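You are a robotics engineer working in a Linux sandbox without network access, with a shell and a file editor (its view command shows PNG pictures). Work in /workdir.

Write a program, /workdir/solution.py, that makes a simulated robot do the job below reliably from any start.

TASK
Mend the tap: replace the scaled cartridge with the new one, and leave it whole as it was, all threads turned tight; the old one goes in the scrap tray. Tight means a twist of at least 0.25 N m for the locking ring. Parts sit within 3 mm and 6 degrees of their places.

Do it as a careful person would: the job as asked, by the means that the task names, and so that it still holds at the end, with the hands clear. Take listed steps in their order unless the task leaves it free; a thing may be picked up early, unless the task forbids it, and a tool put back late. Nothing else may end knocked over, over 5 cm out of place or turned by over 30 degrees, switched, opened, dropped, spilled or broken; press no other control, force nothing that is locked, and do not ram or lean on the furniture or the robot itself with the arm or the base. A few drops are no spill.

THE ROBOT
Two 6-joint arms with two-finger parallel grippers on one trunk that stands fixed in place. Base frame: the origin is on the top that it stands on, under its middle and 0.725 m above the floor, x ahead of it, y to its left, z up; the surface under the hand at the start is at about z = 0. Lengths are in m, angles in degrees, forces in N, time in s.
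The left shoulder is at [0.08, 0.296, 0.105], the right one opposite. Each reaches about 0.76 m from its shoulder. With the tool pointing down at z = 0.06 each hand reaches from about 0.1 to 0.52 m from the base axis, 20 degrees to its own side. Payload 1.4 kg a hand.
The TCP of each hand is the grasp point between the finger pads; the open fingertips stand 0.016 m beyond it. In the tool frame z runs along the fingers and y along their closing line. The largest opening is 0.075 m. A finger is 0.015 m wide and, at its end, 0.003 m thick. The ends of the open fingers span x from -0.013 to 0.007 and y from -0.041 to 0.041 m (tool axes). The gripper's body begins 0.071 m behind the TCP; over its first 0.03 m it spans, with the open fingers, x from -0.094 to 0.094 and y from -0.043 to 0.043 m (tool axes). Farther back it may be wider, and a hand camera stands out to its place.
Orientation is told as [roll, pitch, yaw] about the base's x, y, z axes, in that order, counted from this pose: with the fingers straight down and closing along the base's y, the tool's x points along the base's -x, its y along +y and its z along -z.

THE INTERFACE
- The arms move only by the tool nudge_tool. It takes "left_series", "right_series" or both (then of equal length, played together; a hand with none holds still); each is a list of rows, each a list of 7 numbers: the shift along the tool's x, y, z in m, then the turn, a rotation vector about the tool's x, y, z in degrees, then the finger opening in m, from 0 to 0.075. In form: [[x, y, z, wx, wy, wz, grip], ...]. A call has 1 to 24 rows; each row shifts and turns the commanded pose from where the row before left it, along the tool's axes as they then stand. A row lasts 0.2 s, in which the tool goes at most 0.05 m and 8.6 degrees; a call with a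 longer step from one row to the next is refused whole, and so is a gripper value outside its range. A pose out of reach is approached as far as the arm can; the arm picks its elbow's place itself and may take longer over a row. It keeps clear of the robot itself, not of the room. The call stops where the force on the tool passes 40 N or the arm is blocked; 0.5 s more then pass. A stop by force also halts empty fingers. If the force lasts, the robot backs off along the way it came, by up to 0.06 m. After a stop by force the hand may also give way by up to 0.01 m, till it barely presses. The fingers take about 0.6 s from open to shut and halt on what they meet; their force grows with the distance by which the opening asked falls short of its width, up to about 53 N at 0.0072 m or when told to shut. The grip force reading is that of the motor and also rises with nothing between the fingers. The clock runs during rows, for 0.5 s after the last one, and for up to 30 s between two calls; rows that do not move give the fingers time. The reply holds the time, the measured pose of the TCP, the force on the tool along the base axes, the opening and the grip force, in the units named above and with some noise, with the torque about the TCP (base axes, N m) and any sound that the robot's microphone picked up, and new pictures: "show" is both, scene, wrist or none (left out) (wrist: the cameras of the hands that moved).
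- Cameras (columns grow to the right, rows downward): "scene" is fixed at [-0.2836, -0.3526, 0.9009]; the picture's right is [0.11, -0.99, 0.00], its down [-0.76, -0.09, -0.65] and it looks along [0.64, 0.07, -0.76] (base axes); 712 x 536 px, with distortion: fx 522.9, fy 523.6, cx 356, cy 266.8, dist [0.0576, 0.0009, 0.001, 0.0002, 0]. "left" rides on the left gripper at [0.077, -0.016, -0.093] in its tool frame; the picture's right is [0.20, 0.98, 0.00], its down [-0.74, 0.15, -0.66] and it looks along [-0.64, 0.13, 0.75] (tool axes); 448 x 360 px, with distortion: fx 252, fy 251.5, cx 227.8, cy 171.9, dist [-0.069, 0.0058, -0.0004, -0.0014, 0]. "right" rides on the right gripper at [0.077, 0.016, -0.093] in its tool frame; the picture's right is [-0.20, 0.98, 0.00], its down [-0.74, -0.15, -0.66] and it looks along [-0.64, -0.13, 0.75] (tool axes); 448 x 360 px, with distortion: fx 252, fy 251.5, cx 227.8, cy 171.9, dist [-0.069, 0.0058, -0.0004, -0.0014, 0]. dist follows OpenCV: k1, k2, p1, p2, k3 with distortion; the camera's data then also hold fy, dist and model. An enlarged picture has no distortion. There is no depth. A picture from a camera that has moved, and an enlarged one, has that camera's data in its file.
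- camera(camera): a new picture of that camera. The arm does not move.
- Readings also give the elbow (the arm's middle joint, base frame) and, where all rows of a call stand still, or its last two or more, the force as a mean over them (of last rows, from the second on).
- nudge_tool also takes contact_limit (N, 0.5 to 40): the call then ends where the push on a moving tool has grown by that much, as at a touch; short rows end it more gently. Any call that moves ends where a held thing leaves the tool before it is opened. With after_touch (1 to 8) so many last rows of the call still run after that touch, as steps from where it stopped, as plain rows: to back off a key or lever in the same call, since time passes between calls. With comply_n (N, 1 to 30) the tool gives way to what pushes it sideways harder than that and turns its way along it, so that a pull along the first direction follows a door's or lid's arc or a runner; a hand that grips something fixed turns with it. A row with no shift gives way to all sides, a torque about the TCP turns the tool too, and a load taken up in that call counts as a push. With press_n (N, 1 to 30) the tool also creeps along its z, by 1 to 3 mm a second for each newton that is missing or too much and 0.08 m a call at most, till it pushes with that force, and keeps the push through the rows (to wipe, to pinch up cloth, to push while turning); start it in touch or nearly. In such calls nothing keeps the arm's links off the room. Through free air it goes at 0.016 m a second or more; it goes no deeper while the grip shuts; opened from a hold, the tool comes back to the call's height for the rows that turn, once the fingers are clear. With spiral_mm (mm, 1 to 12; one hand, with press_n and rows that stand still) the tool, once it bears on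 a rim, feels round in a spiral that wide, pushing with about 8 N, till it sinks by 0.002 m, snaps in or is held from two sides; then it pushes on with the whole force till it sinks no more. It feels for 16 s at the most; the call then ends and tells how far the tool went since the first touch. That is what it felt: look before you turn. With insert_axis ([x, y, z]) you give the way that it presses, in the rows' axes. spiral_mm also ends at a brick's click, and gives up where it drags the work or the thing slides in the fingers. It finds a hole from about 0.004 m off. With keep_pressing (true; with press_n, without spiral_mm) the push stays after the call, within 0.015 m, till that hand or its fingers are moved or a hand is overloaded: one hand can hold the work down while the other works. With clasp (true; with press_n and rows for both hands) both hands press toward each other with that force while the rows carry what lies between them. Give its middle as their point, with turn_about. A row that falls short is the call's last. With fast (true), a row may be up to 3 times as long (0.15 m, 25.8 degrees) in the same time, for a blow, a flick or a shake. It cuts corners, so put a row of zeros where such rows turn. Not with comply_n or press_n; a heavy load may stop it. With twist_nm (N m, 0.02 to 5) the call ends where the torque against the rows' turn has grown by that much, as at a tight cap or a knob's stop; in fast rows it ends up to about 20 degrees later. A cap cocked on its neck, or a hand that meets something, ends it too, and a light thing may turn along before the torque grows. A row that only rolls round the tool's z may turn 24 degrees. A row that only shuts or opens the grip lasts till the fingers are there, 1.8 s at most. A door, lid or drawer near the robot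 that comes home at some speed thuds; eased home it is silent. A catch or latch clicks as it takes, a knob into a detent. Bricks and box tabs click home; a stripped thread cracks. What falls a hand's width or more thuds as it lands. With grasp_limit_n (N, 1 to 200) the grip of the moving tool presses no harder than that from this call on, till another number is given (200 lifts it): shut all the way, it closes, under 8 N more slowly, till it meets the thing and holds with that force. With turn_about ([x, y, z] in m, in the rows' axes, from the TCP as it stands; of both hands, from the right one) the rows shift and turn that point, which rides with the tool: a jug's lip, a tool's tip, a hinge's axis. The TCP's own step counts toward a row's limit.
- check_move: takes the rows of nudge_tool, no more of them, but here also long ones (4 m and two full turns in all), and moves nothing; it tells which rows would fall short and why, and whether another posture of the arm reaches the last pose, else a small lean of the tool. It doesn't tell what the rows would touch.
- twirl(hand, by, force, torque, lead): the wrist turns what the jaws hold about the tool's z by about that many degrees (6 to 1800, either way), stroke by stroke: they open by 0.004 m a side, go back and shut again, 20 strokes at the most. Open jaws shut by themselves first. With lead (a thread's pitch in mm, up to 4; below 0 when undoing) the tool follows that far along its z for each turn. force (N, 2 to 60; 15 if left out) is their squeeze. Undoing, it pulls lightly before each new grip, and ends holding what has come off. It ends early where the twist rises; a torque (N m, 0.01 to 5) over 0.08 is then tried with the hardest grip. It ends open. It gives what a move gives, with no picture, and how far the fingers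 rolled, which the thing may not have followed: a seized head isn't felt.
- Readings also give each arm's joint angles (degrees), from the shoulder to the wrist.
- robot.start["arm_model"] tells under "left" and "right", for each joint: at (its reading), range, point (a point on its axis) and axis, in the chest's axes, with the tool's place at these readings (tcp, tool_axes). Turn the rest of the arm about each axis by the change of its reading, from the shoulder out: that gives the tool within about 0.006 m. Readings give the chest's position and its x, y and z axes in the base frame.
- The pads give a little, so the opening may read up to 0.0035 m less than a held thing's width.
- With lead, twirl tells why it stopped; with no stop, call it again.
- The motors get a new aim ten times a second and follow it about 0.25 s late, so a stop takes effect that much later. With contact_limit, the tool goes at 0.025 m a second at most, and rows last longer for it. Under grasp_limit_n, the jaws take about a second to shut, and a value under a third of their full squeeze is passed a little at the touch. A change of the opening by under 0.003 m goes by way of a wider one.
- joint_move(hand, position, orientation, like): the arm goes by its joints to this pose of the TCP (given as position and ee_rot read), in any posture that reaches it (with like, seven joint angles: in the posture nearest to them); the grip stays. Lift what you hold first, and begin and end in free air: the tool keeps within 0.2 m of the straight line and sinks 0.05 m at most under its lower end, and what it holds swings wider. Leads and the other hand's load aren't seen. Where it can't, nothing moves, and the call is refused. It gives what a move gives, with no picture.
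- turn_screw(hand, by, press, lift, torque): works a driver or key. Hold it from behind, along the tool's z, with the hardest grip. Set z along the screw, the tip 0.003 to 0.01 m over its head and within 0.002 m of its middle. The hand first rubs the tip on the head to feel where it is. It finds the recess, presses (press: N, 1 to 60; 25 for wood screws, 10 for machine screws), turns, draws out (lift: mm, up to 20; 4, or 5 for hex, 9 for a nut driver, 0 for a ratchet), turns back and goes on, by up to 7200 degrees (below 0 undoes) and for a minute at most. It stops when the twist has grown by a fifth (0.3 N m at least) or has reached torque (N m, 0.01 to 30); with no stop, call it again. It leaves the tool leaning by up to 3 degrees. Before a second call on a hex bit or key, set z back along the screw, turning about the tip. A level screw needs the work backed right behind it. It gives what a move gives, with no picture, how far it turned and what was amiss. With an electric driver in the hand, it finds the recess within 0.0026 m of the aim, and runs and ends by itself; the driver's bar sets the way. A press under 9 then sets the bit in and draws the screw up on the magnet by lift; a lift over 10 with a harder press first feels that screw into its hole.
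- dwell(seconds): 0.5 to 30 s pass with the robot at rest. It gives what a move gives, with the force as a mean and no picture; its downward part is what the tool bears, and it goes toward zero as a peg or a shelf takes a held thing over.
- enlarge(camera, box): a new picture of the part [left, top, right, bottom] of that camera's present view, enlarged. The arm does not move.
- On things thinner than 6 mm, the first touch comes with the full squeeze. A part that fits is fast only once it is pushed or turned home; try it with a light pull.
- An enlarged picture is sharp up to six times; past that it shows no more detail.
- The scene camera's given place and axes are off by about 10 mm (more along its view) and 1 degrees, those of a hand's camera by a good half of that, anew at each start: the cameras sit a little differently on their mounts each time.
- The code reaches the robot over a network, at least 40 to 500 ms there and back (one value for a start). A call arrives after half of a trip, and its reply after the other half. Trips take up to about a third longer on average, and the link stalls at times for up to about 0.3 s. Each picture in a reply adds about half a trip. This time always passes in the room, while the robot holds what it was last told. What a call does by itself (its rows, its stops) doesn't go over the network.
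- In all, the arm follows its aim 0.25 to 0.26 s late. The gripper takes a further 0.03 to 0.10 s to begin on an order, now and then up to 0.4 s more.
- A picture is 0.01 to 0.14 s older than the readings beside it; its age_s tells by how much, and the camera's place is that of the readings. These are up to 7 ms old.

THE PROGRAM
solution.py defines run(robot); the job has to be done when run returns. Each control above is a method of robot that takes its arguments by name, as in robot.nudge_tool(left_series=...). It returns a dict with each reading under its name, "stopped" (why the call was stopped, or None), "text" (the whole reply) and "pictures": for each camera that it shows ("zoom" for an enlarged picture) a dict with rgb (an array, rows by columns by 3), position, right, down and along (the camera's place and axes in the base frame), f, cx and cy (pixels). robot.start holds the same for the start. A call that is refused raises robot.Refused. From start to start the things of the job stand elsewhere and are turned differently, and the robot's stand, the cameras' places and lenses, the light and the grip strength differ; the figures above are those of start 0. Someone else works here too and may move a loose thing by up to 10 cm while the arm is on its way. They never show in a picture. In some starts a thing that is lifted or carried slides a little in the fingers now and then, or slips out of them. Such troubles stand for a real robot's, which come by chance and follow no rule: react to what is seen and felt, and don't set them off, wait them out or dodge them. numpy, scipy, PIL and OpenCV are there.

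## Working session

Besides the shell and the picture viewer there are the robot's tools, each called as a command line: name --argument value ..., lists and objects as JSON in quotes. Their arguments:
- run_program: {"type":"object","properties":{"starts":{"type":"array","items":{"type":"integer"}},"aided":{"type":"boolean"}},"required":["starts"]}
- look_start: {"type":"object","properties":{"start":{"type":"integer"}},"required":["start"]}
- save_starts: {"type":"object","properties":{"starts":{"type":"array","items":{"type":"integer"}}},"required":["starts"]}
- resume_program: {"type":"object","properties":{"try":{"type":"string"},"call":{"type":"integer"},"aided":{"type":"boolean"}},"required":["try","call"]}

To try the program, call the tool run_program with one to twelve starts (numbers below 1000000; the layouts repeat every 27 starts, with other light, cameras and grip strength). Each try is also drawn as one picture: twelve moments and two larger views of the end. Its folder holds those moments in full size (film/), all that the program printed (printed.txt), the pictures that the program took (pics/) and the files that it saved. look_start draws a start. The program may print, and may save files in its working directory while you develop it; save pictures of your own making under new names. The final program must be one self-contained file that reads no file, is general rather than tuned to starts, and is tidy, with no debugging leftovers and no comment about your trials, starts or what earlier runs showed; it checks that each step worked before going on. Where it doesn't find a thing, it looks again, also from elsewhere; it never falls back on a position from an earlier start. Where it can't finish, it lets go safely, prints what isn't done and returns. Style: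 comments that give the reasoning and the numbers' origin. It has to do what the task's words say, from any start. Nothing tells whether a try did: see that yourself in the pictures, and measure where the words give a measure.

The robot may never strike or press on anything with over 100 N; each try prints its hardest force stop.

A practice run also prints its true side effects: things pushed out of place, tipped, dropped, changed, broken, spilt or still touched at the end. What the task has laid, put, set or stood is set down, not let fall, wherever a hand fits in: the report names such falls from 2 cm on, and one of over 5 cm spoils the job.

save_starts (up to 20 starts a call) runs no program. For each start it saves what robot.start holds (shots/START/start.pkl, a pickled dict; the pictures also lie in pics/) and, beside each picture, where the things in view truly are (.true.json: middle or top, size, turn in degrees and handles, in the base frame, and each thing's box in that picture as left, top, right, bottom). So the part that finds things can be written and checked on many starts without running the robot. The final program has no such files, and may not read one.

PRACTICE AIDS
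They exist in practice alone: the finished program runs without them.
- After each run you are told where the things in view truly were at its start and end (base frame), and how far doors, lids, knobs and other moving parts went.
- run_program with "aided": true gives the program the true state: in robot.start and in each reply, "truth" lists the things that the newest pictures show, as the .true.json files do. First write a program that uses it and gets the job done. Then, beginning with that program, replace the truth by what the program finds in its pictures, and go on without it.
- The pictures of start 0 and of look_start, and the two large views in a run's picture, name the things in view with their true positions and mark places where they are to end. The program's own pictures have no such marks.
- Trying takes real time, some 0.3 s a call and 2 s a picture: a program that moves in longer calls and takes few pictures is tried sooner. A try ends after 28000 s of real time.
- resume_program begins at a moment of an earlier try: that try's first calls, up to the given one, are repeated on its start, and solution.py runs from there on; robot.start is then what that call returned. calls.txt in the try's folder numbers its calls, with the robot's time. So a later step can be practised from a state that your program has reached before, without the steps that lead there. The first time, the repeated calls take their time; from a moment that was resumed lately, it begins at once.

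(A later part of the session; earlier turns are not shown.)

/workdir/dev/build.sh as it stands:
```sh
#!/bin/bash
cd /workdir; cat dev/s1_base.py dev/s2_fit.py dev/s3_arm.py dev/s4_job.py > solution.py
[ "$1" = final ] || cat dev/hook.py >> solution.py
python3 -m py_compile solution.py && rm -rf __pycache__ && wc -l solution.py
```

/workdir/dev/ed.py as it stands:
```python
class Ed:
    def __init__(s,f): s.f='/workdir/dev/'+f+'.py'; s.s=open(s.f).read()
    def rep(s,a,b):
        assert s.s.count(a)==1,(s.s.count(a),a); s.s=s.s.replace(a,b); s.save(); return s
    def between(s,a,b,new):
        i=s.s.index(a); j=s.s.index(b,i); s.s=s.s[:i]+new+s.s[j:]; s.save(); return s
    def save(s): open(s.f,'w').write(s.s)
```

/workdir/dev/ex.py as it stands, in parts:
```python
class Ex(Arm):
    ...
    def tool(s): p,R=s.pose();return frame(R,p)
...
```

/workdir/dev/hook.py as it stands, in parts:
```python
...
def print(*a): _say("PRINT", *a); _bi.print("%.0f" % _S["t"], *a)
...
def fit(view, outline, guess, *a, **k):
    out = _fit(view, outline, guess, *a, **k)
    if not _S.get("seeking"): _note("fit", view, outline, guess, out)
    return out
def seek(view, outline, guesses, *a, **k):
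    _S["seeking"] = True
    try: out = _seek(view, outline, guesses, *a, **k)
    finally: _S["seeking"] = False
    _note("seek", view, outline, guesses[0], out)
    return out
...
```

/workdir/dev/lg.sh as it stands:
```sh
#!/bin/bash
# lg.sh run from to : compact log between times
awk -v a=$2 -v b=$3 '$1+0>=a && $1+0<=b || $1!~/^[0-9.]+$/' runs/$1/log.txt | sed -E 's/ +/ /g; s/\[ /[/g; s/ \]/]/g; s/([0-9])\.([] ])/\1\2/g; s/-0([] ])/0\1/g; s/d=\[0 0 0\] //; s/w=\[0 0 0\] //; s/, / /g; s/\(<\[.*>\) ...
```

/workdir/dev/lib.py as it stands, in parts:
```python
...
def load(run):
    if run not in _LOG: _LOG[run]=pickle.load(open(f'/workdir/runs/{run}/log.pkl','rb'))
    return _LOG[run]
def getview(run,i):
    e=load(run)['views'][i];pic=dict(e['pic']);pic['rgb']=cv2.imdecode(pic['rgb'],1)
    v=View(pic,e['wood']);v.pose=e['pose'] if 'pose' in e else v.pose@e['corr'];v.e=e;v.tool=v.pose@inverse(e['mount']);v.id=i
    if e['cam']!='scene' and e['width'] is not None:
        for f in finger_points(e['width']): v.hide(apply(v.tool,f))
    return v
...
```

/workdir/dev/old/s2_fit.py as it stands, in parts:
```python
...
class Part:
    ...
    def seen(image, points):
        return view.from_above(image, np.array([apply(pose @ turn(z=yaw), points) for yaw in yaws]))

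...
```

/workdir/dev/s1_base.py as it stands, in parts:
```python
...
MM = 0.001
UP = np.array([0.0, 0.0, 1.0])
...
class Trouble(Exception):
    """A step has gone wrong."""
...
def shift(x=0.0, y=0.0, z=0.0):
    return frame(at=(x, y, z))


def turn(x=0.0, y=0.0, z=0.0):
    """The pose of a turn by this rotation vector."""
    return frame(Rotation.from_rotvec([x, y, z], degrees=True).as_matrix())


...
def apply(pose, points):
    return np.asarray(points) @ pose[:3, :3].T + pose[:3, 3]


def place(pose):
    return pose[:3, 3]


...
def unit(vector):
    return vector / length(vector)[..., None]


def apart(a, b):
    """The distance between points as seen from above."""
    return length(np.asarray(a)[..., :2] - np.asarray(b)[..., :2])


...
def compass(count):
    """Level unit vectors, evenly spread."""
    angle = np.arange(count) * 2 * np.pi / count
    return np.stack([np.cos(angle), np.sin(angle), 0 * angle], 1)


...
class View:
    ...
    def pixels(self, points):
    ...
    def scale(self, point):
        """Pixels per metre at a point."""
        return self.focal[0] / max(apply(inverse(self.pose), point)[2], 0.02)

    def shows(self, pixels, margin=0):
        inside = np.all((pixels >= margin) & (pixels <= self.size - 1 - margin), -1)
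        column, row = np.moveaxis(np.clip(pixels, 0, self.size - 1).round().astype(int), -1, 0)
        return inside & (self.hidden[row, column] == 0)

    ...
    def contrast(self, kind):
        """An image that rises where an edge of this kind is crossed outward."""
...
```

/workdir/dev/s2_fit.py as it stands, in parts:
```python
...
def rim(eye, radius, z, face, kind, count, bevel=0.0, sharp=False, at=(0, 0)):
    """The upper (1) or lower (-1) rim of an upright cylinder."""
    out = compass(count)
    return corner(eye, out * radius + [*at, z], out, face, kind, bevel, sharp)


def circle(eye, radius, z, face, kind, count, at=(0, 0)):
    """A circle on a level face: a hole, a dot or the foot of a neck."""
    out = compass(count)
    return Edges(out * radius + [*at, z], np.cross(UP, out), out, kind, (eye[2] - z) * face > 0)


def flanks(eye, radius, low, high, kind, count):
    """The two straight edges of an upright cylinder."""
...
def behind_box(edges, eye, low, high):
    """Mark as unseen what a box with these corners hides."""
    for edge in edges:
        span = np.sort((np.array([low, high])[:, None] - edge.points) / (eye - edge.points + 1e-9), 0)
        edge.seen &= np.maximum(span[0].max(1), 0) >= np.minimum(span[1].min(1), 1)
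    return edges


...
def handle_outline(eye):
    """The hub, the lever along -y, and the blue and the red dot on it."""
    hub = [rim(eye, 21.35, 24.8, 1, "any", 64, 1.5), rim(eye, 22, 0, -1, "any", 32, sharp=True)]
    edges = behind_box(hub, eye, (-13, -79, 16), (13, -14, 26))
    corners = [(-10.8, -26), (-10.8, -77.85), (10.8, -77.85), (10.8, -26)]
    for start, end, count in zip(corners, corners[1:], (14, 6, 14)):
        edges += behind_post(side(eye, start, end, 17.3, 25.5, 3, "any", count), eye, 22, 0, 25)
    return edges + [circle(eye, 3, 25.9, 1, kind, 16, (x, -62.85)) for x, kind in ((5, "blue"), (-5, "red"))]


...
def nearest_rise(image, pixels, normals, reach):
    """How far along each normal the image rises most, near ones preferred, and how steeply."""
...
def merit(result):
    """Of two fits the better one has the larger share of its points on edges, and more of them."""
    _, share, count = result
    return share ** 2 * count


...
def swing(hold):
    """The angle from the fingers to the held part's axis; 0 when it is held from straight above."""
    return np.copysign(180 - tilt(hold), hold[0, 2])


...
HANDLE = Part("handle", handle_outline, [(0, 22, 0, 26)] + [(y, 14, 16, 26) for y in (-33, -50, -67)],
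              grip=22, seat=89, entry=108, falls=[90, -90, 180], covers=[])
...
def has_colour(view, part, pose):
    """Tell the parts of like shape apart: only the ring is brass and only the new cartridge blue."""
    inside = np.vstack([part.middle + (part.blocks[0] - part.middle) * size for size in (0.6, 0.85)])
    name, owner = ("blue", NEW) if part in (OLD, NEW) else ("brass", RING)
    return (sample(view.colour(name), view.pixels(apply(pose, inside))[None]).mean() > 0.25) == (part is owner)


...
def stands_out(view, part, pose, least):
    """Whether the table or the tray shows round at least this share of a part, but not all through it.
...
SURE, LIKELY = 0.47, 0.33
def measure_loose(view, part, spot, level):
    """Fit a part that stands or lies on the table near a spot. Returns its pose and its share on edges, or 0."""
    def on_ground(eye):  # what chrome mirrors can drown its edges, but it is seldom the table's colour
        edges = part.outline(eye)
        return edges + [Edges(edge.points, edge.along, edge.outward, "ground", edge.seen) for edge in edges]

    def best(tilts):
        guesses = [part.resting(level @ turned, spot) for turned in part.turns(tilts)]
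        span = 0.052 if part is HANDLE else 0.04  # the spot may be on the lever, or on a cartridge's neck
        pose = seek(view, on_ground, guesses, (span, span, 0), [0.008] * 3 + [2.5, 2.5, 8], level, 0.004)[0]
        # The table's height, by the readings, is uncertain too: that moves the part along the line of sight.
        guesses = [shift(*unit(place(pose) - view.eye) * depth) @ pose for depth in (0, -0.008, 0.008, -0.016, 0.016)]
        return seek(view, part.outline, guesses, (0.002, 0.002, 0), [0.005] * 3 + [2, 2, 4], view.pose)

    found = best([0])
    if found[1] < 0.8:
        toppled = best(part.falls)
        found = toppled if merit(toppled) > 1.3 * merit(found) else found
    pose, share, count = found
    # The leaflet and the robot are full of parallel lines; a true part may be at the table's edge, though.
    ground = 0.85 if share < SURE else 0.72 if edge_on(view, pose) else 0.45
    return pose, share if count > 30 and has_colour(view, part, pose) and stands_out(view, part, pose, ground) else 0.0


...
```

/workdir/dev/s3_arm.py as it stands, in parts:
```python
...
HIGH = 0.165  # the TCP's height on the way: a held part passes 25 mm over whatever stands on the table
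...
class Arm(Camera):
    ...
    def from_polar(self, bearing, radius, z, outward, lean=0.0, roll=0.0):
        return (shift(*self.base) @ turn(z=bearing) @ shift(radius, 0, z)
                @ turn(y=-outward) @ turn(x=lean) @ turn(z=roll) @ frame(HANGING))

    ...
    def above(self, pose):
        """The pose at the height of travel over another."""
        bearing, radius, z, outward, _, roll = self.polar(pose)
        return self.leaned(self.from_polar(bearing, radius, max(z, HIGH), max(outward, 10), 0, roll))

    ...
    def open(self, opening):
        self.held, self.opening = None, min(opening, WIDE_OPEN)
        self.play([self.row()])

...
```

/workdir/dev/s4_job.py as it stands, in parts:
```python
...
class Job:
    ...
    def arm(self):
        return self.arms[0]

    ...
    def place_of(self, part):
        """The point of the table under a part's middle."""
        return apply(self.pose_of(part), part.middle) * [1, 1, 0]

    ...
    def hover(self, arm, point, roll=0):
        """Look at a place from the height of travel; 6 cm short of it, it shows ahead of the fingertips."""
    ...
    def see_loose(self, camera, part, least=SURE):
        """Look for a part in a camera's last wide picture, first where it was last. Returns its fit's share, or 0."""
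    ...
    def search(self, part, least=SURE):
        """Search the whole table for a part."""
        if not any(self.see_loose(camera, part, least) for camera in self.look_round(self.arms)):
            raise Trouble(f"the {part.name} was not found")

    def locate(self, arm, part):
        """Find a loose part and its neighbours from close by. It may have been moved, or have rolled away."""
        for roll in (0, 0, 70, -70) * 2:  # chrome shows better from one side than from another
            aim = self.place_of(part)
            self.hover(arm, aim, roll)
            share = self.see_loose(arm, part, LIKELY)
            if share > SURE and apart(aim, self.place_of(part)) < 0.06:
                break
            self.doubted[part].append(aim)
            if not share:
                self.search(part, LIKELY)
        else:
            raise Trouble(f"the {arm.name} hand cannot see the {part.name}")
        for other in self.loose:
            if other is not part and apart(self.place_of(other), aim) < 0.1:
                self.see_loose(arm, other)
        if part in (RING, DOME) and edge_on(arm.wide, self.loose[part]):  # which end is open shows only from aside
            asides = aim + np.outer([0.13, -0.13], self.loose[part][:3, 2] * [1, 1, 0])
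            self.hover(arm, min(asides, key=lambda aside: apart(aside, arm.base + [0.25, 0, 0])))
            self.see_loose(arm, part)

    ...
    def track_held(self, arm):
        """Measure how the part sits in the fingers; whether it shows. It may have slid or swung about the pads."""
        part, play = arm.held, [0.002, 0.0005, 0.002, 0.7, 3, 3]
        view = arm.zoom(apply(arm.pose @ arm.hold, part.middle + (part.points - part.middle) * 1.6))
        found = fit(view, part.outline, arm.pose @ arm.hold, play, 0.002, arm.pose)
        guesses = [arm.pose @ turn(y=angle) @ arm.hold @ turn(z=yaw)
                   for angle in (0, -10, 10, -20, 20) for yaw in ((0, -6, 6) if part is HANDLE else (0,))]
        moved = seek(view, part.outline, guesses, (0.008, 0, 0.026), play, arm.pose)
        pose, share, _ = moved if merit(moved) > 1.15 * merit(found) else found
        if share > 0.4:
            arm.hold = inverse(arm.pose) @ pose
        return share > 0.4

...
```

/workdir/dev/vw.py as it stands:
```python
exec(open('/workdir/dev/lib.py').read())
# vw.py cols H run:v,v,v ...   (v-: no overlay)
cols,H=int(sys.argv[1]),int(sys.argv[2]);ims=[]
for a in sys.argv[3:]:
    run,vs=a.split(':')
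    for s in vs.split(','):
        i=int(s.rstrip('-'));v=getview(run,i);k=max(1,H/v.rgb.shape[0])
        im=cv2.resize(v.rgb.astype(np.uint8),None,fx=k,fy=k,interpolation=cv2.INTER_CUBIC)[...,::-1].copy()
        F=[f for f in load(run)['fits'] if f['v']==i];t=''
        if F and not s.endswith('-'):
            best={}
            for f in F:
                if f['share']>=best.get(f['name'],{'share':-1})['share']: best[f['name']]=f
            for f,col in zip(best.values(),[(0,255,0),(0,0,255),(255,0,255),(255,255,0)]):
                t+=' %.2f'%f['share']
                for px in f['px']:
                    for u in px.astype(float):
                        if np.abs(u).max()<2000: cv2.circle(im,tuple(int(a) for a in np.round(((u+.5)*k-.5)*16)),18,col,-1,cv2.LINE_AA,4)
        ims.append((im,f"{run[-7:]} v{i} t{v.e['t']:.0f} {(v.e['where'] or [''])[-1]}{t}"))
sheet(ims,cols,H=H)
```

```bash
cd /workdir; python3 dev/vw.py 4 358 019_start147:94,95,97,99 019_start143:40,41,89,90; python3 - <<'E'
import pickle
V=pickle.load(open("runs/019_start143/log.pkl","rb"))["views"]
for i in (40,41,89,90,91,92):
    t=V[i]["truth"].get("tap handle"); print(i,V[i]["where"][-1], t and (t["centre"],t["yaw"],t["tilt"],t["foot_top_z"]))
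for r,a,b in (("140",132,136),("155",80,84)):
  V=pickle.load(open(f"runs/019_start{r}/log.pkl","rb"))["views"]
  for i in range(a,b):
    t=V[i]["truth"].get("tap handle"); print(r,i,V[i]["where"][-1], t and (t["centre"],t["yaw"],t["tilt"],t["foot_top_z"]))
E
dev/lg.sh 019_start140 443 455 150 | tail -8;  dev/lg.sh 019_start155 356 369 150 | tail -8
```

```text
40 see_loose ([0.238, -0.473, 0.013], -114.0, 0, [0.0, 0.027])
41 track_loose ([0.238, -0.473, 0.014], -114.0, 3, [-0.001, 0.029])
89 track_loose ([0.241, -0.466, 0.013], -117.0, 0, [0.0, 0.027])
90 track_held ([0.242, -0.466, 0.037], -120.0, 3, [0.021, 0.053])
91 track_held ([0.242, -0.466, 0.037], -120.0, 3, [0.021, 0.053])
92 set_down ([0.36, -0.289, 0.154], -74.0, 17, [0.125, 0.183])
140 132 hover ([0.305, -0.303, 0.013], -76.0, 0, [0.0, 0.027])
140 133 see_loose ([0.305, -0.303, 0.013], -76.0, 0, [0.0, 0.027])
140 134 track_loose ([0.352, -0.251, 0.013], -90.0, 0, [0.0, 0.027])
140 135 hover ([0.37, -0.232, 0.013], -93.0, 0, [0.0, 0.027])
155 80 hover ([0.305, -0.311, 0.013], -120.0, 0, [0.0, 0.027])
155 81 see_loose ([0.305, -0.311, 0.013], -120.0, 0, [0.0, 0.027])
155 82 track_loose ([0.33, -0.369, 0.013], -108.0, 0, [0.0, 0.027])
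155 83 hover ([0.33, -0.369, 0.013], -108.0, 0, [0.0, 0.027])
 443.3 = <[0 0 22][-180 0 -105]>
 443.3 PICK_UP right handle <[0 0 22][-180 0 -105]>
 452.7 #408 r 1r g=59 -> p=[270.6 -297.6 166.5] e=[0.2 -10.5 0.7] F=[-0.5 -0.2 1.3] Tz=-0.01 o=58.8
 454.5 #409 r 6r d=[-45.9 3.9 129.7] w=[-0.5 11.9 0.2] g=59 -> p=[330.2 -291.3 51.2] e=[0.4 1.3 0.6] F=[-2.9 -0.7 0.1] Tz=-0.02 o=58.8
 454.5 TRACK_LOOSE right handle
 454.5 seek v134 handle 0.05/5 [-7.9 14.9 -5.5][0 0 0] -> <[341.9 -280.3 -10.8][-1.2 1.1 -74.4]>
 454.5 PRINT Trouble: the handle is not where it was.
 454.5 RECOVER handle
 366.3 #255 r 1r g=59 -> p=[272 -319.4 166.8] e=[0.1 -10.5 -5.6] F=[-0.2 -0.2 -0.9] Tz=0.02 o=61.5
 368.4 #256 r 6r d=[-48.3 -4.6 127.4] w=[-0.9 8.8 -1.4] g=59 -> p=[336.1 -329 53.4] e=[0.5 -2.2 -4.0] F=[1.0 -0.5 1.0] Tz=-0.01 o=58.5
 368.4 TRACK_LOOSE right handle
 368.4 seek v82 handle 0.11/8 [14.5 -4.8 -6.9][0 0 0] -> <[324.3 -337.7 -8.1][1.1 1.5 -124.1]>
 368.4 PRINT Trouble: the handle is not where it was.
 368.4 RECOVER handle
```

View /tmp/m.png

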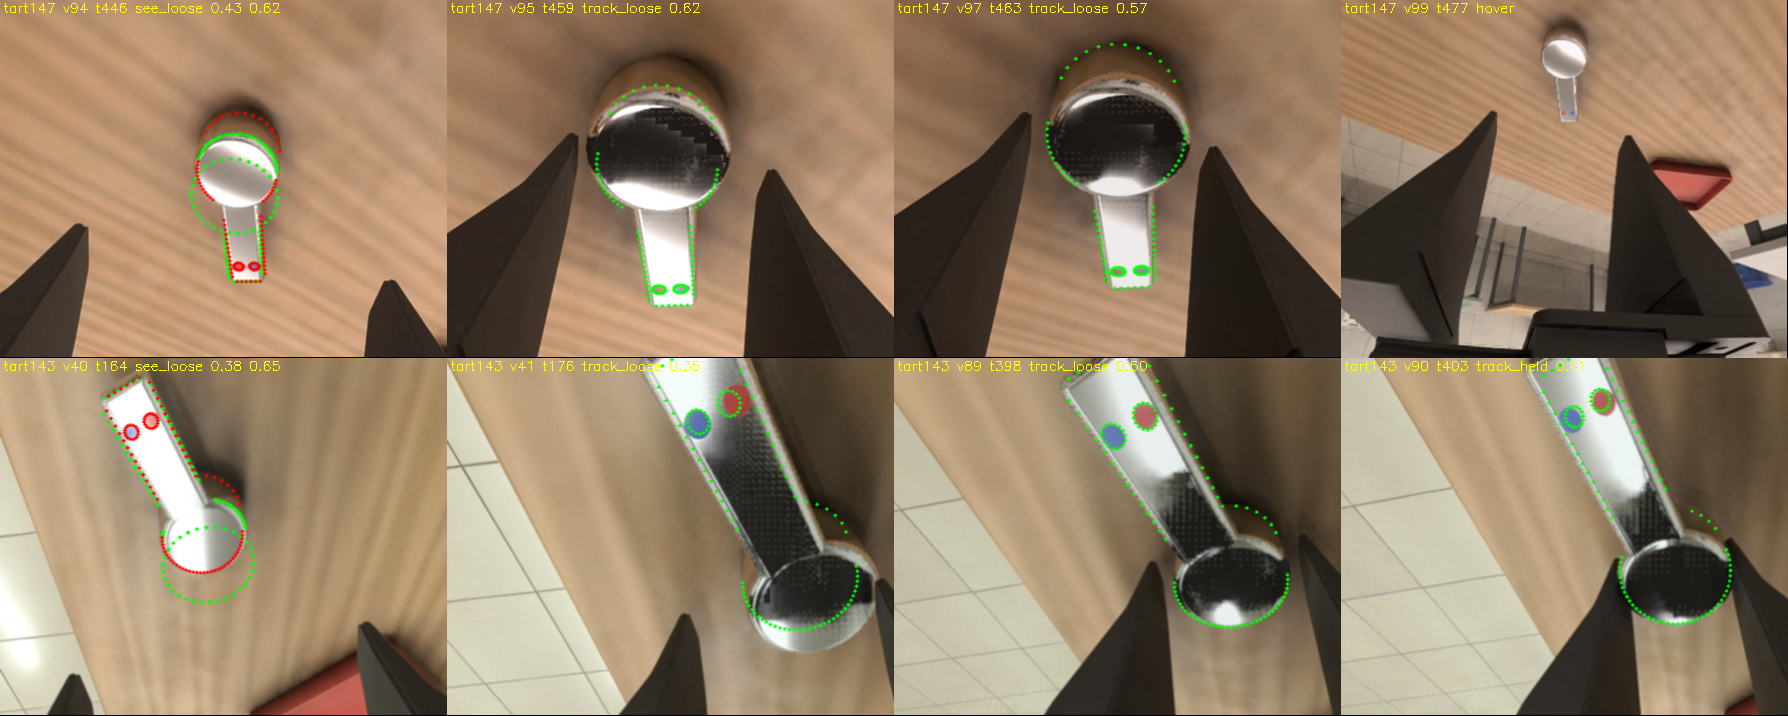

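```bash
cd /workdir; cat > dev/u20.py <<'E'
# z of upright loose parts: first hover fit against the last track_loose before the grip
import pickle, glob, numpy as np, collections
out = collections.defaultdict(list)
for d in sorted(glob.glob("/workdir/runs/01[6-9]_start*")):
    D = pickle.load(open(d + "/log.pkl", "rb")); V = D["views"]; by = collections.defaultdict(list)
    for f in D["fits"]: by[f["v"]].append(f)
    cur = None
    for i in sorted(by):
        if i < 0: continue
        v = V[i]; w = v["where"]
        if w[-1] == "see_loose" and v["cam"] != "scene" and "locate" in w and "search" not in w:
            fs = [f for f in by[i] if f["name"] != "on_ground" and f["pose"][2, 2] > .95 and f["share"] > .47]
            if fs: cur = dict(name=fs[0]["name"], z0=fs[0]["pose"][2, 3], s=fs[0]["share"], i=i, d=d[-12:], z=[])
        elif w[-1] == "track_loose" and cur and by[i][0]["name"] == cur["name"]: cur["z"].append(by[i][0]["pose"][2, 3])
        elif w[-1] == "track_held" and cur and cur["z"]:
            out[cur["name"]].append((cur["z0"] * 1e3, cur["z"][0] * 1e3, cur["z"][-1] * 1e3)); cur = None
for n, r in out.items():
    r = np.array(r); p = lambda x: np.percentile(x, [0, 3, 16, 50, 84, 97, 100]).round(1)
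    print(n, len(r), "hover", p(r[:, 0]), "final", p(r[:, 2]), "diff", p(r[:, 0] - r[:, 2]))
E
python3 dev/u20.py; sed -n 40,80p dev/lib.py
```

```text
new_cartridge_outline 39 hover [-5.5 -2.3  0.3  3.4  6.8 14.6 16.6] final [0.8 1.2 2.1 4.6 6.8 8.8 9.4] diff [-9.5 -7.1 -3.3 -0.3  2.7  6.1  7.2]
ring_outline 31 hover [-9.8 -9.6 -4.1 -1.7  2.3  6.   7. ] final [-1.5 -1.2 -1.  -0.   1.4  2.3  2.7] diff [-11.4  -9.9  -4.9  -1.7   2.3   5.1   5.2]
dome_outline 85 hover [-10.   -5.2  -2.3   0.6   4.6  10.6  11.3] final [ 1.2  1.4  2.   2.6  3.9 40.8 48.1] diff [-45.7 -41.6  -8.   -2.1   1.5   6.1   8. ]
handle_outline 87 hover [-18.2 -13.3  -8.5  -2.6   2.3   5.5  11.6] final [-4.2 -2.   0.3  1.1  2.8 16.2 33.1] diff [-36.3 -24.9 -11.   -4.2   0.8   4.5   6. ]
old_cartridge_outline 5 hover [-3.5 -3.2 -1.8  1.2  3.6  4.7  5. ] final [2.4 2.5 3.  3.5 4.2 4.8 5. ] diff [-6.9 -6.6 -5.3 -1.2 -0.6 -0.1  0. ]
                off,sl=nearest_rise(v.contrast(ed.kind),px,n,max(1.5,reach/MM*sc*(1 if rd<rounds-1 else .6)))
                w.append(np.clip((sl-1.5)/3,0,1)*v.shows(px,3));e.append(-off/sc)
                J.append(np.stack([((v.pixels(apply(T,Ei[j].points[m]*MM))-px)*n).sum(1)/.01/sc for Ei in Es],1))
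                Jp.append(np.stack([((v.pixels(apply(T@shift(*d[:3]*MM*.01)@turn(*d[3:]*.01),X))-px)*n).sum(1)/.01/sc for d in np.eye(6)],1))
            if not J: continue
            J,e,w,Jp=map(np.concatenate,(J,e,w,Jp));s=.6 if rd<2 else .3;alle.append(e[w>0]);w=w/(1+(e/s)**2)**2/s**2/4
            H=J.T@(w[:,None]*J);g=J.T@(w*e)
            if free is not None:
                A=Jp.T@(w[:,None]*Jp)+np.diag(1/(np.array(free)*[1e3,1e3,1e3,1,1,1])**2);B=Jp.T@(w[:,None]*J)
                H-=B.T@np.linalg.solve(A,B);g-=B.T@np.linalg.solve(A,Jp.T@(w*e))
            Hs+=H;gs+=g
        p=p-np.linalg.solve(Hs,gs)
        print(np.round(p,2).tolist(),'med %.3f'%np.median(np.abs(np.concatenate(alle))))
    print('sd',np.round(np.sqrt(np.diag(np.linalg.inv(Hs))),2).tolist())
    return p,poses
_LOG={}
def load(run):
    if run not in _LOG: _LOG[run]=pickle.load(open(f'/workdir/runs/{run}/log.pkl','rb'))
    return _LOG[run]
def getview(run,i):
    e=load(run)['views'][i];pic=dict(e['pic']);pic['rgb']=cv2.imdecode(pic['rgb'],1)
    v=View(pic,e['wood']);v.pose=e['pose'] if 'pose' in e else v.pose@e['corr'];v.e=e;v.tool=v.pose@inverse(e['mount']);v.id=i
    if e['cam']!='scene' and e['width'] is not None:
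        for f in finger_points(e['width']): v.hide(apply(v.tool,f))
    return v
PARTS={p.name:p for p in (OLD,NEW,RING,DOME,HANDLE)}
def draw2(view,outline,pose,k=1.5):
    """green: on an edge, red: edge elsewhere, blue: no edge"""
    im=cv2.resize(view.rgb.astype(np.uint8),None,fx=k,fy=k,interpolation=cv2.INTER_CUBIC)[...,::-1].copy();sc=view.scale(place(pose))
    for kind,p,px,n in project(view,outline,pose):
        off,sl=nearest_rise(view.contrast(kind),px,n,max(1.5,.0007*sc))
        for u,o,s,m in zip(px,off,sl,view.shows(px,3)):
            if m: cv2.circle(im,tuple(int(a) for a in np.round(((u+.5)*k-.5)*16)),24,(255,80,0) if s<=1.5 else (0,255,0) if abs(o)<max(.7,.0003*sc) else (0,0,255),-1,cv2.LINE_AA,4)
    return im
```

```bash
cd /workdir; cat > dev/u21.py <<'E'
# edge statistics on the handle's hub from good fits
import sys; sys.path.insert(0,"/workdir/dev")
from lib import *
import random
items=[]
for d in sorted(glob.glob("/workdir/runs/01[89]_start*")):
    run=d.split("/")[-1]; D=load(run)
    fs=[f for f in D["fits"] if f["name"]=="handle_outline" and f["v"]>=0 and f["share"]>.68 and f["pose"][2,2]>.95 and f["where"][-1] in("track_loose","track_held","see_loose") and D["views"][f["v"]]["cam"]!="scene" and f["count"]>55]
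    random.seed(1); random.shuffle(fs)
    items+=[(getview(run,f["v"]),f["pose"]) for f in fs[:8]]
    _LOG=globals().get("_LOG")
print(len(items))
import lib
rs=np.arange(17,24.1,.25)
acc={k:[] for k in("near","far","foot","flank")}
for v,T in items:
    eye=apply(inverse(T),v.eye)/MM; out=compass(64); sc=v.scale(place(T))*MM
    def rate(P,out,sel):
        px=v.pixels(apply(T,P*MM)); a=v.pixels(apply(T,(P+.1*np.cross(UP,out))*MM)); n=unit(a-px+1e-9)[:,::-1]*[1,-1]
        off,sl=nearest_rise(v.contrast("any"),px,n,1.5); ok=v.shows(px,3)&sel
        return ((np.abs(off)<max(.7,.3*sc))&(sl>3))[ok].mean() if ok.sum()>5 else np.nan
    c=out[:,:2]@unit(eye[:2]); nolever=~((out[:,1]<0)&(np.abs(out[:,0])<.62))
    acc["near"].append([rate(out*r+UP*26.3,out,(c>.3)&nolever) for r in rs])
    acc["far"].append([rate(out*r+UP*26.3,out,(c<-.3)&nolever) for r in rs])
    acc["foot"].append([rate(out*r,out,(c>.3)&nolever) for r in rs])
    acc["flank"].append([rate(out*r+UP*26.3,out,(abs(c)<=.3)&nolever) for r in rs])
print("r    ",rs)
for k,a in acc.items(): print(k, (np.nanmean(a,0)*100).round().astype(int))
E
python3 dev/u21.py 2>&1 | grep -v Warn
```

```text
186
r     [17.  17.2 17.5 17.8 18.  18.2 18.5 18.8 19.  19.2 19.5 19.8 20.  20.2 20.5 20.8 21.  21.2 21.5 21.8 22.  22.2 22.5 22.8 23.  23.2 23.5 23.8 24. ]
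near [ 3  4  3  4  4  4  7 11 15 23 29 29 28 25 21 22 28 33 31 27 27 26 30 35 30 26 22 18 11]
far [19 23 24 21 16 14 25 45 59 60 44 27 15  7  6  5  5  5  6  6  5  5  5  5  5  5  5  5  5]
foot [ 9 10  9  9 11 14 12  9  8  6  6 11 16 20 18 13  9  7  7 24 50 39  9  7  8  9  9 10  9]
flank [ 4  4  4  5  6  8 10 14 15 15 16 20 26 32 37 41 39 30 19 15 10  5  2  0  1  0  0  0  0]
```

```bash
cd /workdir; cat > dev/u22.py <<'E'
# hover fits of the upright handle: error in z against the last look before the grip, by model variant
import sys; sys.path.insert(0,"/workdir/dev")
from lib import *
import lib, collections
from multiprocessing import Pool
def cases():
    for d in sorted(glob.glob("/workdir/runs/01[89]_start*")):
        run=d.split("/")[-1]; D=load(run); V=D["views"]; by=collections.defaultdict(list); cur=None
        for f in D["fits"]: by[f["v"]].append(f)
        for i in sorted(by):
            if i<0: continue
            v=V[i]; w=v["where"]
            if w[-1]=="see_loose" and v["cam"]!="scene" and "locate" in w and "search" not in w:
                fs=[f for f in by[i] if f["name"]=="handle_outline" and f["pose"][2,2]>.95 and f["share"]>.47 and v["truth"].get("tap handle",{}).get("tilt")==0]
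                if fs: cur=[run,i,by[i][0]["pose"],None]
            elif w[-1]=="track_loose" and cur: cur[3]=by[i][0]["pose"]
            elif w[-1]=="track_held" and cur and cur[3] is not None: yield cur[:3]+[cur[3]]; cur=None
            elif w[-1]=="hover" and cur and cur[3] is not None: yield cur[:3]+[shift(z=.001)]; cur=None
def flanked(eye): return handle_outline(eye)+behind_box([flanks(eye,22,2,22,"any",6)],eye,(-13,-79,16),(13,-14,26))
def one(c):
    run,i,pose,final=c; v=getview(run,i); out=[]
    for outline in (handle_outline,flanked):
        for depths in ((0,-8,8,-16,16),(0,-5,5,-10,10),(0,-5,5)):
            g=[shift(*unit(place(pose)-v.eye)*d*MM)@pose for d in depths]
            r=seek(v,outline,g,(.002,.002,0),[.005]*3+[2,2,4],v.pose); out.append(((r[0][2,3]-final[2,3])*1e3,r[1]))
    return (pose[2,3]-final[2,3])*1e3,out
if __name__=="__main__":
    C=list(cases()); R=Pool(2).map(one,C); print(len(C))
    p=lambda x: np.percentile(x,[0,3,16,50,84,97,100]).round(1)
    print("coarse",p([r[0] for r in R]))
    for k in range(6): print(k,p([r[1][k][0] for r in R]),"share",p([r[1][k][1]*100 for r in R]))
E
time python3 dev/u22.py
```

```text
63
coarse [-15.  -10.2  -7.6  -3.8   0.9   4.6   8.4]
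0 [-22.1 -17.4 -12.7  -5.9   0.3   2.8   3.7] share [51.5 55.5 63.6 73.1 82.2 85.4 91.7]
1 [-22.6 -14.6 -10.9  -5.7   0.3   2.8   3.6] share [52.4 56.3 64.4 73.6 82.2 86.9 92.6]
2 [-21.7 -14.  -10.8  -5.7   0.2   2.9   4.1] share [50.5 56.3 64.4 72.9 81.4 86.9 91.7]
3 [-21.7 -14.3 -10.8  -5.6   0.6   2.7   4. ] share [52.9 53.  61.  69.5 75.9 80.2 86.3]
4 [-22.3 -14.8 -11.5  -5.7   0.3   3.3   5.3] share [51.8 54.6 61.8 69.2 76.7 80.6 87.2]
5 [-20.3 -13.7 -10.5  -5.4   0.1   3.3   5.3] share [46.2 51.8 61.  69.2 76.1 80.2 86.3]
real	1m1.185s
user	1m54.371s
sys	0m2.213s
```

```bash
cd /workdir; cat > dev/u23.py <<'E'
# held handle: coarse against finer guesses
import sys; sys.path.insert(0,"/workdir/dev")
from lib import *
from multiprocessing import Pool
def cases():
    for d in sorted(glob.glob("/workdir/runs/01[89]_start*")):
        run=d.split("/")[-1]; D=load(run); seen=set()
        for f in D["fits"]:
            if f["v"]>=0 and f["name"]=="handle_outline" and f["where"][-1]=="track_held" and f["v"] not in seen and "set_down" not in f["where"]:
                seen.add(f["v"]); yield run,f["v"],f["guess"],f["where"][-2]
def one(c):
    run,i,guess,w=c; v=getview(run,i); tool=v.tool; hold=inverse(tool)@guess; play=[.002,.0005,.002,.7,3,3]; part=HANDLE
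    found=fit(v,part.outline,guess,play,.002,tool); out=[found]
    for A,Y in (((0,-10,10,-20,20),(0,-6,6)),(range(-20,21,4),(0,-3,3,-6,6))):
        g=[tool@turn(y=a)@hold@turn(z=y) for a in A for y in Y]
        out.append(seek(v,part.outline,g,(.008,0,.026),play,tool))
    t=v.e["truth"].get("tap handle",{}).get("tilt")
    return run,i,w,t,[(round(r[1],2),int(merit(r)),round(swing(inverse(tool)@r[0])-swing(hold),1),(place(inverse(tool)@r[0])-place(hold))*1e3) for r in out]
if __name__=="__main__":
    C=list(cases()); R=Pool(2).map(one,C); print(len(C))
    for run,i,w,t,o in R:
        if max(o[1][1],o[2][1])>1.15*o[0][1]: print(run[-3:],i,w,t,*["|%.2f m%d sw%.0f d%s"%(a,b,c,d.round()) for a,b,c,d in o])
E
time python3 dev/u23.py
```

```text
254
111 145 pick_up 0 |0.63 m19 sw3 d[ 0. -0.  0.] |0.78 m35 sw-0 d[ 8.  0. -7.] |0.78 m35 sw-0 d[ 8.  0. -7.]
111 148 put_on 2 |0.56 m13 sw0 d[ 1. -1. -0.] |0.59 m15 sw1 d[-2. -0.  2.] |0.64 m20 sw-3 d[ 3. -0. -4.]
114 124 pick_up 0 |0.57 m16 sw-2 d[-1. -0.  0.] |0.69 m31 sw1 d[-2. -0. -1.] |0.69 m31 sw1 d[-2. -0. -1.]
114 125 put_on 6 |0.30 m2 sw-1 d[0. 0. 1.] |0.56 m16 sw9 d[-4. -0.  2.] |0.54 m14 sw10 d[-5. -0.  3.]
114 127 put_on 4 |0.56 m16 sw-0 d[ 0.  0. -0.] |0.74 m36 sw-4 d[ 2. -0. -2.] |0.57 m16 sw-0 d[ 0.  0. -0.]
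115 120 pick_up 0 |0.61 m20 sw0 d[ 1.  0. -0.] |0.57 m17 sw0 d[ 1.  0. -0.] |0.71 m33 sw-3 d[ 2.  0. -1.]
116 110 put_on 5 |0.30 m2 sw-1 d[ 0. -0.  0.] |0.56 m16 sw8 d[-3. -0.  2.] |0.71 m32 sw3 d[-0.  0.  0.]
116 112 put_on 3 |0.53 m13 sw-0 d[ 0. -0. -0.] |0.53 m13 sw-0 d[ 0. -0. -0.] |0.78 m42 sw-6 d[ 3.  0. -2.]
116 114 put_on 3 |0.52 m12 sw0 d[-0. -0.  0.] |0.53 m13 sw0 d[-0. -0.  0.] |0.69 m29 sw-5 d[ 3.  0. -2.]
116 116 put_on 2 |0.58 m18 sw-0 d[-0. -0.  0.] |0.57 m17 sw-0 d[-0. -0.  0.] |0.76 m38 sw-6 d[ 3.  0. -2.]
117 104 pick_up 0 |0.69 m31 sw1 d[-1.  0. -1.] |0.72 m35 sw0 d[-1.  0. -1.] |0.73 m37 sw-2 d[-1.  0. -2.]
122 103 put_on 2 |0.55 m14 sw-1 d[ 1. -0. -1.] |0.53 m12 sw-1 d[ 1. -0. -1.] |0.72 m30 sw-4 d[ 3.  0. -2.]
122 105 put_on 3 |0.64 m21 sw-0 d[ 0.  0. -0.] |0.73 m32 sw-3 d[ 2.  0. -2.] |0.75 m34 sw-3 d[ 2.  0. -2.]
127 250 pick_up 0 |0.55 m13 sw1 d[-1.  0. -1.] |0.84 m47 sw-2 d[ 1. -0. -2.] |0.84 m47 sw-2 d[ 1. -0. -2.]
136 105 pick_up 0 |0.56 m15 sw-1 d[ 0. -0. -1.] |0.85 m54 sw0 d[-0.  0. -3.] |0.85 m54 sw0 d[-0.  0. -3.]
137 11 pick_up 0 |0.60 m19 sw-1 d[-0.  0. -1.] |0.80 m45 sw-0 d[-0. -0. -2.] |0.68 m28 sw0 d[-1. -0. -2.]
137 41 pick_up 0 |0.63 m22 sw-1 d[ 1. -0.  0.] |0.67 m27 sw0 d[-0. -0. -2.] |0.67 m27 sw0 d[-0. -0. -2.]
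137 162 pick_up 0 |0.63 m22 sw-2 d[-1. -0. -1.] |0.70 m30 sw0 d[-1. -0. -3.] |0.66 m26 sw1 d[-2. -0. -2.]
143 14 pick_up 3 |0.42 m6 sw-0 d[-0. -0.  1.] |0.78 m42 sw1 d[-0.  0.  2.] |0.78 m42 sw1 d[-0.  0.  2.]
143 90 pick_up 3 |0.21 m0 sw-1 d[ 0. -0.  2.] |0.42 m6 sw20 d[-5.  0.  4.] |0.47 m9 sw4 d[-1.  0.  2.]
143 91 recover 3 |0.40 m5 sw-0 d[-1.  0.  0.] |0.48 m9 sw-19 d[ 6. -0. -2.] |0.53 m13 sw-17 d[ 5.  0. -2.]
143 103 put_on 7 |0.32 m2 sw1 d[-0. -0. -0.] |0.44 m7 sw20 d[-5. -0.  1.] |0.66 m24 sw2 d[-0. -0.  2.]
143 105 put_on 4 |0.39 m4 sw-0 d[ 0. -0.  0.] |0.66 m24 sw-19 d[5. 0. 1.] |0.78 m39 sw-17 d[ 5.  0. -1.]
145 128 pick_up 0 |0.41 m6 sw-1 d[0. 0. 0.] |0.72 m32 sw0 d[0. 0. 0.] |0.72 m32 sw0 d[0. 0. 0.]
147 14 pick_up 0 |0.73 m33 sw-0 d[1. 0. 0.] |0.79 m42 sw-0 d[ 1.  0. -0.] |0.79 m42 sw-0 d[ 1.  0. -0.]
147 57 pick_up 1 |0.53 m13 sw-0 d[0. 0. 1.] |0.75 m36 sw0 d[ 6.  0. -2.] |0.75 m36 sw0 d[ 6.  0. -2.]
147 58 put_on 2 |0.27 m1 sw-0 d[ 1.  0. -0.] |0.71 m32 sw-0 d[-3.  0.  5.] |0.72 m33 sw-1 d[-2.  0.  4.]
147 106 pick_up 1 |0.51 m9 sw-1 d[ 2. -0. -1.] |0.67 m21 sw-2 d[ 3.  0. -3.] |0.75 m29 sw-2 d[ 3.  0. -3.]
147 743 pick_up 179 |0.62 m9 sw-0 d[0. 0. 0.] |0.70 m14 sw-1 d[ 0. -0.  0.] |0.70 m14 sw-1 d[ 0. -0.  0.]
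147 810 pick_up 0 |0.60 m18 sw-0 d[ 0. -0. -0.] |0.63 m21 sw-1 d[-2.  0. -0.] |0.63 m21 sw-1 d[-2.  0. -0.]
151 86 pick_up 1 |0.55 m14 sw-1 d[1. 0. 1.] |0.60 m19 sw-1 d[1. 0. 1.] |0.60 m19 sw-1 d[1. 0. 1.]
151 169 put_on 3 |0.69 m29 sw1 d[-1. -0. -0.] |0.81 m46 sw2 d[-1. -0. -2.] |0.81 m46 sw2 d[-1. -0. -2.]
153 88 pick_up 0 |0.63 m23 sw0 d[ 0. -0. -1.] |0.69 m31 sw0 d[ 0. -0. -1.] |0.69 m31 sw0 d[ 0. -0. -1.]
153 138 pick_up 1 |0.72 m34 sw0 d[-0. -0.  1.] |0.76 m41 sw0 d[-1. -0.  1.] |0.76 m41 sw0 d[-1. -0.  1.]
153 170 pick_up 0 |0.42 m7 sw-1 d[-0.  0.  1.] |0.72 m34 sw0 d[-0. -0.  2.] |0.72 m34 sw0 d[-0. -0.  2.]
155 56 pick_up 0 |0.54 m13 sw0 d[-1. -0.  0.] |0.58 m17 sw1 d[-1. -0.  1.] |0.67 m26 sw3 d[-3. -0.  2.]
158 51 pick_up 0 |0.21 m0 sw1 d[-1.  0.  1.] |0.60 m20 sw-1 d[2. 0. 2.] |0.60 m20 sw-1 d[2. 0. 2.]
158 99 pick_up 0 |0.74 m38 sw-0 d[-0. -0. -1.] |0.82 m51 sw1 d[-1.  0. -3.] |0.82 m51 sw1 d[-1.  0. -3.]
real	2m45.399s
user	5m4.987s
sys	0m9.511s
```

```bash
cd /workdir; cat > /tmp/e.py <<'E'
exec(open("/workdir/dev/ed.py").read())
f = Ed("s2_fit")
f.rep('''    """The hub, the lever along -y, and the blue and the red dot on it."""
    hub = [rim(eye, 21.35, 24.8, 1, "any", 64, 1.5), rim(eye, 22, 0, -1, "any", 32, sharp=True)]
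''', '''    """The hub with its bore, the lever along -y, and the blue and the red dot on it."""
    hub = [rim(eye, 21.35, 24.8, 1, "any", 64, 1.5), rim(eye, 22, 0, -1, "any", 32, sharp=True),
           circle(eye, 6.7, 0, -1, "any", 24)]
''')
f.rep('''    if found[1] < 0.8:
''', '''    if found[1] < 0.8 or found[2] < 60:  # a good fit to a small piece of the outline proves little
''')
f.rep('''    return pose, share if count > 30 and has_colour(view, part, pose) and stands_out(view, part, pose, ground) else 0.0
''', '''    if count <= 30 or not has_colour(view, part, pose) or not stands_out(view, part, pose, ground):
        return pose, 0.0
    # The size tells the distance to 15 mm; the table's height, by the readings, lies between -5 and 7.
    ray, foot = place(pose) - view.eye, apply(pose, part.points)[:, 2].min()
    return shift(*ray / ray[2] * (np.clip(foot, -0.005, 0.007) - foot)) @ pose, share
''')
j = Ed("s4_job")
j.rep('''        guesses = [arm.pose @ turn(y=angle) @ arm.hold @ turn(z=yaw)
                   for angle in (0, -10, 10, -20, 20) for yaw in ((0, -6, 6) if part is HANDLE else (0,))]
''', '''        step, yaws = (4, range(-6, 7, 3)) if part is HANDLE else (10, [0])  # a degree moves the lever's end 1.4 mm
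        guesses = [arm.pose @ turn(y=angle) @ arm.hold @ turn(z=yaw) for angle in range(-20, 21, step) for yaw in yaws]
''')
j.between('''        for roll in (0, 0, 70, -70) * 2:''', '''        else:
            raise Trouble(f"the {arm.name} hand cannot see''', '''        # Chrome shows better from one side than from another, and only a rolled hand sees close to the arm's base.
        for roll in (0, *(0, 70, -70) * 3):
            aim = self.place_of(part)
            self.hover(arm, aim, roll)
            share = self.see_loose(arm, part, LIKELY)
            if share > SURE and apart(aim, self.place_of(part)) < 0.06:
                break
            self.doubted[part].append(aim)
            searched = searched and roll >= 0
            if not share and not searched:
                self.search(part, LIKELY)
                searched = True
''')
j.rep('''        # Chrome shows better from one side than''', '''        searched = False
        # Chrome shows better from one side than''')
a = Ed("s3_arm")
a.rep('''        """The pose at the height of travel over another."""''', '''        """The pose at the height of travel over another; that high, the hand keeps 0.125 from the arm's base."""''')
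a.rep('''self.from_polar(bearing, radius, max(z, HIGH), max(outward, 10), 0, roll))''', '''self.from_polar(bearing, max(radius, 0.125), max(z, HIGH), max(outward, 10), 0, roll))''')
E
python3 /tmp/e.py; dev/build.sh; for r in 145 155; do dev/lg.sh 019_start$r 0 9999 130 | awk '/PUT_ON cover/{n++} n==3 && /SNAP_HOME/{p=1} p&&/LET_GO/{exit} p' | grep -v -E "fit|settled" | head -32; done
```

```text
1884 solution.py
 390.6 SNAP_HOME cover dome
 391.6 #393 l 2r d=[0 0 6] g=0 -> p=[275.5 152.3 106.3] e=[0.2 -0.4 -26.1] F=[-3.0 1.4 0.1] Tz=0.07 o=56.5
 392.5 #394 l 2r d=[0 0 6] g=0 -> p=[275 150.8 105.3] e=[0.2 -0.6 -26.3] F=[1.7 -1.1 5.9] Tz=-0.05 o=56.5
 393.5 #395 l 2r d=[0.1 0 6] g=0 -> p=[274 151.1 93.3] e=[0.2 0.0 -26.3] F=[3.1 -1.7 0.9] Tz=-0.06 o=56.5
 394.5 #396 l 2r d=[0 0 6] g=0 -> p=[273.9 151.2 89.5] e=[0.2 -0.1 -26.2] F=[1.0 -0.6 0.3] Tz=0.01 o=56.5
 395.5 #397 l 2r d=[0 0 6] g=0 -> p=[273.7 151 87.3] e=[0.1 -0.2 -26.2] F=[2.1 -0.6 3.6] Tz=0.0 o=56.5
 396.4 #398 l 2r d=[0 0 6] g=0 -> p=[274.1 151.8 85.2] e=[0.1 -0.5 -26.0] F=[0.5 0.1 6.5] Tz=0.04 o=56.5
 397.2 #399 l 1r d=[-0.1 0 -7.6] g=0 -> p=[273.2 151.1 85.7] e=[0.1 -0.4 -26.2] F=[-2.1 1.1 -0.8] Tz=-0.04 o=56.5
 397.2 = False
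 397.2 LIFT_OFF 0.088
 398.6 #400 l 4r d=[-0.1 -0.1 -25.6] g=0 -> p=[274 151.8 104.6] e=[0.2 0.5 -26.1] F=[-0.4 -0.4 0.2] Tz=0.02 o=56.5
 399.4 #401 l 1r d=[0.5 -1.1 -6.7] w=[0.1 -0.9 0.1] g=0 -> p=[273.6 151.3 110.7] e=[0.0 -0.6 -26.2] F=[1.1 -0.8 -0.4] Tz=-0.04 o=5
 399.4 seek v118 dome 0.82/75 [-1.3 -0.8 0][-2.4 3.9 0.1] -> <[273.3 151.4 89.1][-1.9 3.2 -56.2]>
 399.4 seek v119 0.98/129 [0.7 -1 0.2][0 -0.1 -0.3] -> <[274.4 151.7 1.9][0.3 0.2 -86.6]>
 401.6 #404 l 1r d=[0.9 0.2 2.3] w=[-0.4 -3.9 0.5] g=0 -> p=[273.1 150.1 111.1] e=[0.6 -4.4 -26.8] F=[1.0 -1.4 0.8] Tz=-0.02 o=56.
 402.4 #405 l 1r d=[1.1 1.5 2.6] w=[0.2 -0.1 -0.1] g=0 -> p=[272.9 152.1 108.3] e=[0.4 -4.5 -26.7] F=[2.2 -2.2 1.0] Tz=0.01 o=56.5
 402.4 SNAP_HOME cover dome
 403.4 #406 l 2r d=[0.5 0 6] g=0 -> p=[272.8 152.3 102.2] e=[0.4 -4.7 -26.7] F=[-1.4 0.8 -0.8] Tz=0.01 o=56.5
 404.4 #407 l 2r d=[0.5 0 6] g=0 -> p=[272.4 152.6 96.7] e=[0.4 -4.8 -26.7] F=[-0.2 -0.7 -0.2] Tz=0.01 o=56.5
 405.3 #408 l 2r d=[0.5 0 6] g=0 -> p=[273.3 152 93.3] e=[0.4 -5.1 -26.8] F=[-1.4 0.5 -0.9] Tz=0.01 o=56.5
 406.3 #409 l 2r d=[0.5 0 6] g=0 -> p=[273.4 153.2 87] e=[0.4 -5.1 -26.7] F=[0.4 -0.3 0.2] Tz=0.03 o=56.5
 407.5 #410 l 3r d=[0.5 0 6] g=0 -> p=[273 152.9 81.8] e=[0.4 -5.2 -26.7] F=[-0.8 -0.5 0.0] Tz=-0.04 o=56.5
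 408.4 #411 l 2r d=[0.5 0 6] g=0 -> p=[273.3 153.1 77.1] e=[0.3 -5.2 -26.7] F=[-0.7 -0.2 1.2] Tz=0.02 o=56.5
 409.6 #412 l 3r d=[0.5 0 6] g=0 -> p=[273.2 152.5 75.8] e=[0.2 -5.3 -26.7] F=[0.1 -0.6 7.5] Tz=-0.02 o=56.5 heard: snap
 410.4 #413 l 1r d=[-0.4 0 -4.5] g=0 -> p=[273.2 152.5 76.1] e=[0.2 -5.3 -26.7] F=[0.4 -0.5 3.8] Tz=-0.02 o=56.5
 552.8 SNAP_HOME cover dome
 554.3 #393 r 3r d=[-0.1 0 6] g=0 -> p=[224 -199.1 107.4] e=[1.5 -0.6 25.8] F=[0.4 0.6 3.9] Tz=-0.02 o=55.9
 555.8 #394 r 3r d=[-0.1 0 6] g=0 -> p=[223.8 -198.6 107.3] e=[1.5 -0.7 25.9] F=[2.1 1.8 6.6] Tz=0.01 o=55.9
 557.3 #395 r 3r d=[-0.1 0 6] g=0 -> p=[224.7 -197.6 105.6] e=[1.6 -1.4 25.8] F=[1.5 0.4 10.0] Tz=0.0 o=55.7
 558.4 #396 r 1r d=[0 0.1 -8.3] g=0 -> p=[224.3 -197.6 105.9] e=[1.7 -1.3 25.9] F=[0.0 -0.9 1.9] Tz=0.0 o=55.7
 558.4 = False
 558.4 LIFT_OFF 0.088
 559.7 #397 r 2r d=[0 0.1 -7.5] g=0 -> p=[223.1 -199.2 108.7] e=[1.6 -0.4 25.8] F=[-1.0 -0.3 -1.1] Tz=0.01 o=55.7
 560.8 #398 r 1r d=[-1.6 0.9 -4.7] w=[-0.1 -0.9 -0.1] g=0 -> p=[223.5 -198.1 112.7] e=[1.8 -0.9 25.9] F=[1.7 1.4 -0.1] Tz=0.05 o=5
 560.8 seek v126 dome 0.84/76 [-1 1 0.4][3.3 2.9 -0.1] -> <[223.6 -197.2 89.8][3.1 0.7 71.1]>
 560.8 seek v127 0.95/126 [-0.3 -0.7 -0.4][0 -0.2 0.1] -> <[224.1 -195.6 1.8][0.5 1.5 -93.8]>
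 564.6 #401 r 1r d=[2.2 -0.1 3.1] w=[0.6 -3.9 -0.1] g=0 -> p=[223.3 -198.1 112.5] e=[1.5 -5.0 25.9] F=[1.0 0.1 0.9] Tz=0.0 o=55.7
 565.7 #402 r 1r d=[2.2 -0.2 2.7] w=[0.3 0.2 0] g=0 -> p=[220.7 -199.6 109.5] e=[1.2 -4.7 26.0] F=[1.7 -0.6 -1.1] Tz=0.01 o=55.7
 566.8 #403 r 1r d=[-1.1 0.1 0] w=[0.1 -0.1 0.1] g=0 -> p=[220.6 -199.5 109.4] e=[1.3 -4.7 26.0] F=[0.3 0.3 -0.2] Tz=0.01 o=55.7
 567.8 #404 r 1r d=[-1.1 0 -0.1] w=[0.2 -0.1 0.1] g=0 -> p=[221.7 -199.1 109.2] e=[1.0 -5.0 26.1] F=[-0.4 -0.2 0.2] Tz=0.01 o=55.7
 567.8 SNAP_HOME cover dome
 569.2 #405 r 3r d=[0.4 0 6] g=0 -> p=[221.7 -198.5 104.5] e=[1.0 -5.2 26.1] F=[1.2 0.7 1.0] Tz=0.0 o=55.7
 570.8 #406 r 3r d=[0.4 0 6] g=0 -> p=[221.8 -198.3 99.3] e=[1.0 -5.2 26.1] F=[-0.3 0.4 -0.5] Tz=0.01 o=55.7
 572.2 #407 r 3r d=[0.4 0 6] g=0 -> p=[221.7 -198.4 92.9] e=[1.0 -4.9 26.0] F=[-0.2 0.8 -0.3] Tz=0.0 o=55.7
 573.6 #408 r 3r d=[0.4 0 6] g=0 -> p=[221.3 -198.3 87.9] e=[1.0 -5.0 26.1] F=[0.1 -0.9 1.3] Tz=0.01 o=55.7
 575.1 #409 r 3r d=[0.4 0 6] g=0 -> p=[221.1 -198.1 81.1] e=[1.0 -4.9 26.1] F=[0.2 -0.4 1.0] Tz=0.03 o=55.7
 576.5 #410 r 3r d=[0.4 0 6] g=0 -> p=[220.9 -198.5 77.9] e=[1.0 -4.8 26.0] F=[-0.4 -0.1 4.7] Tz=-0.03 o=55.7 heard: snap
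 577.6 #411 r 1r d=[0 0 0.3] g=0 -> p=[220.9 -198.5 77.9] e=[1.0 -4.8 26.0] F=[0.5 -0.4 4.4] Tz=-0.02 o=55.7
```

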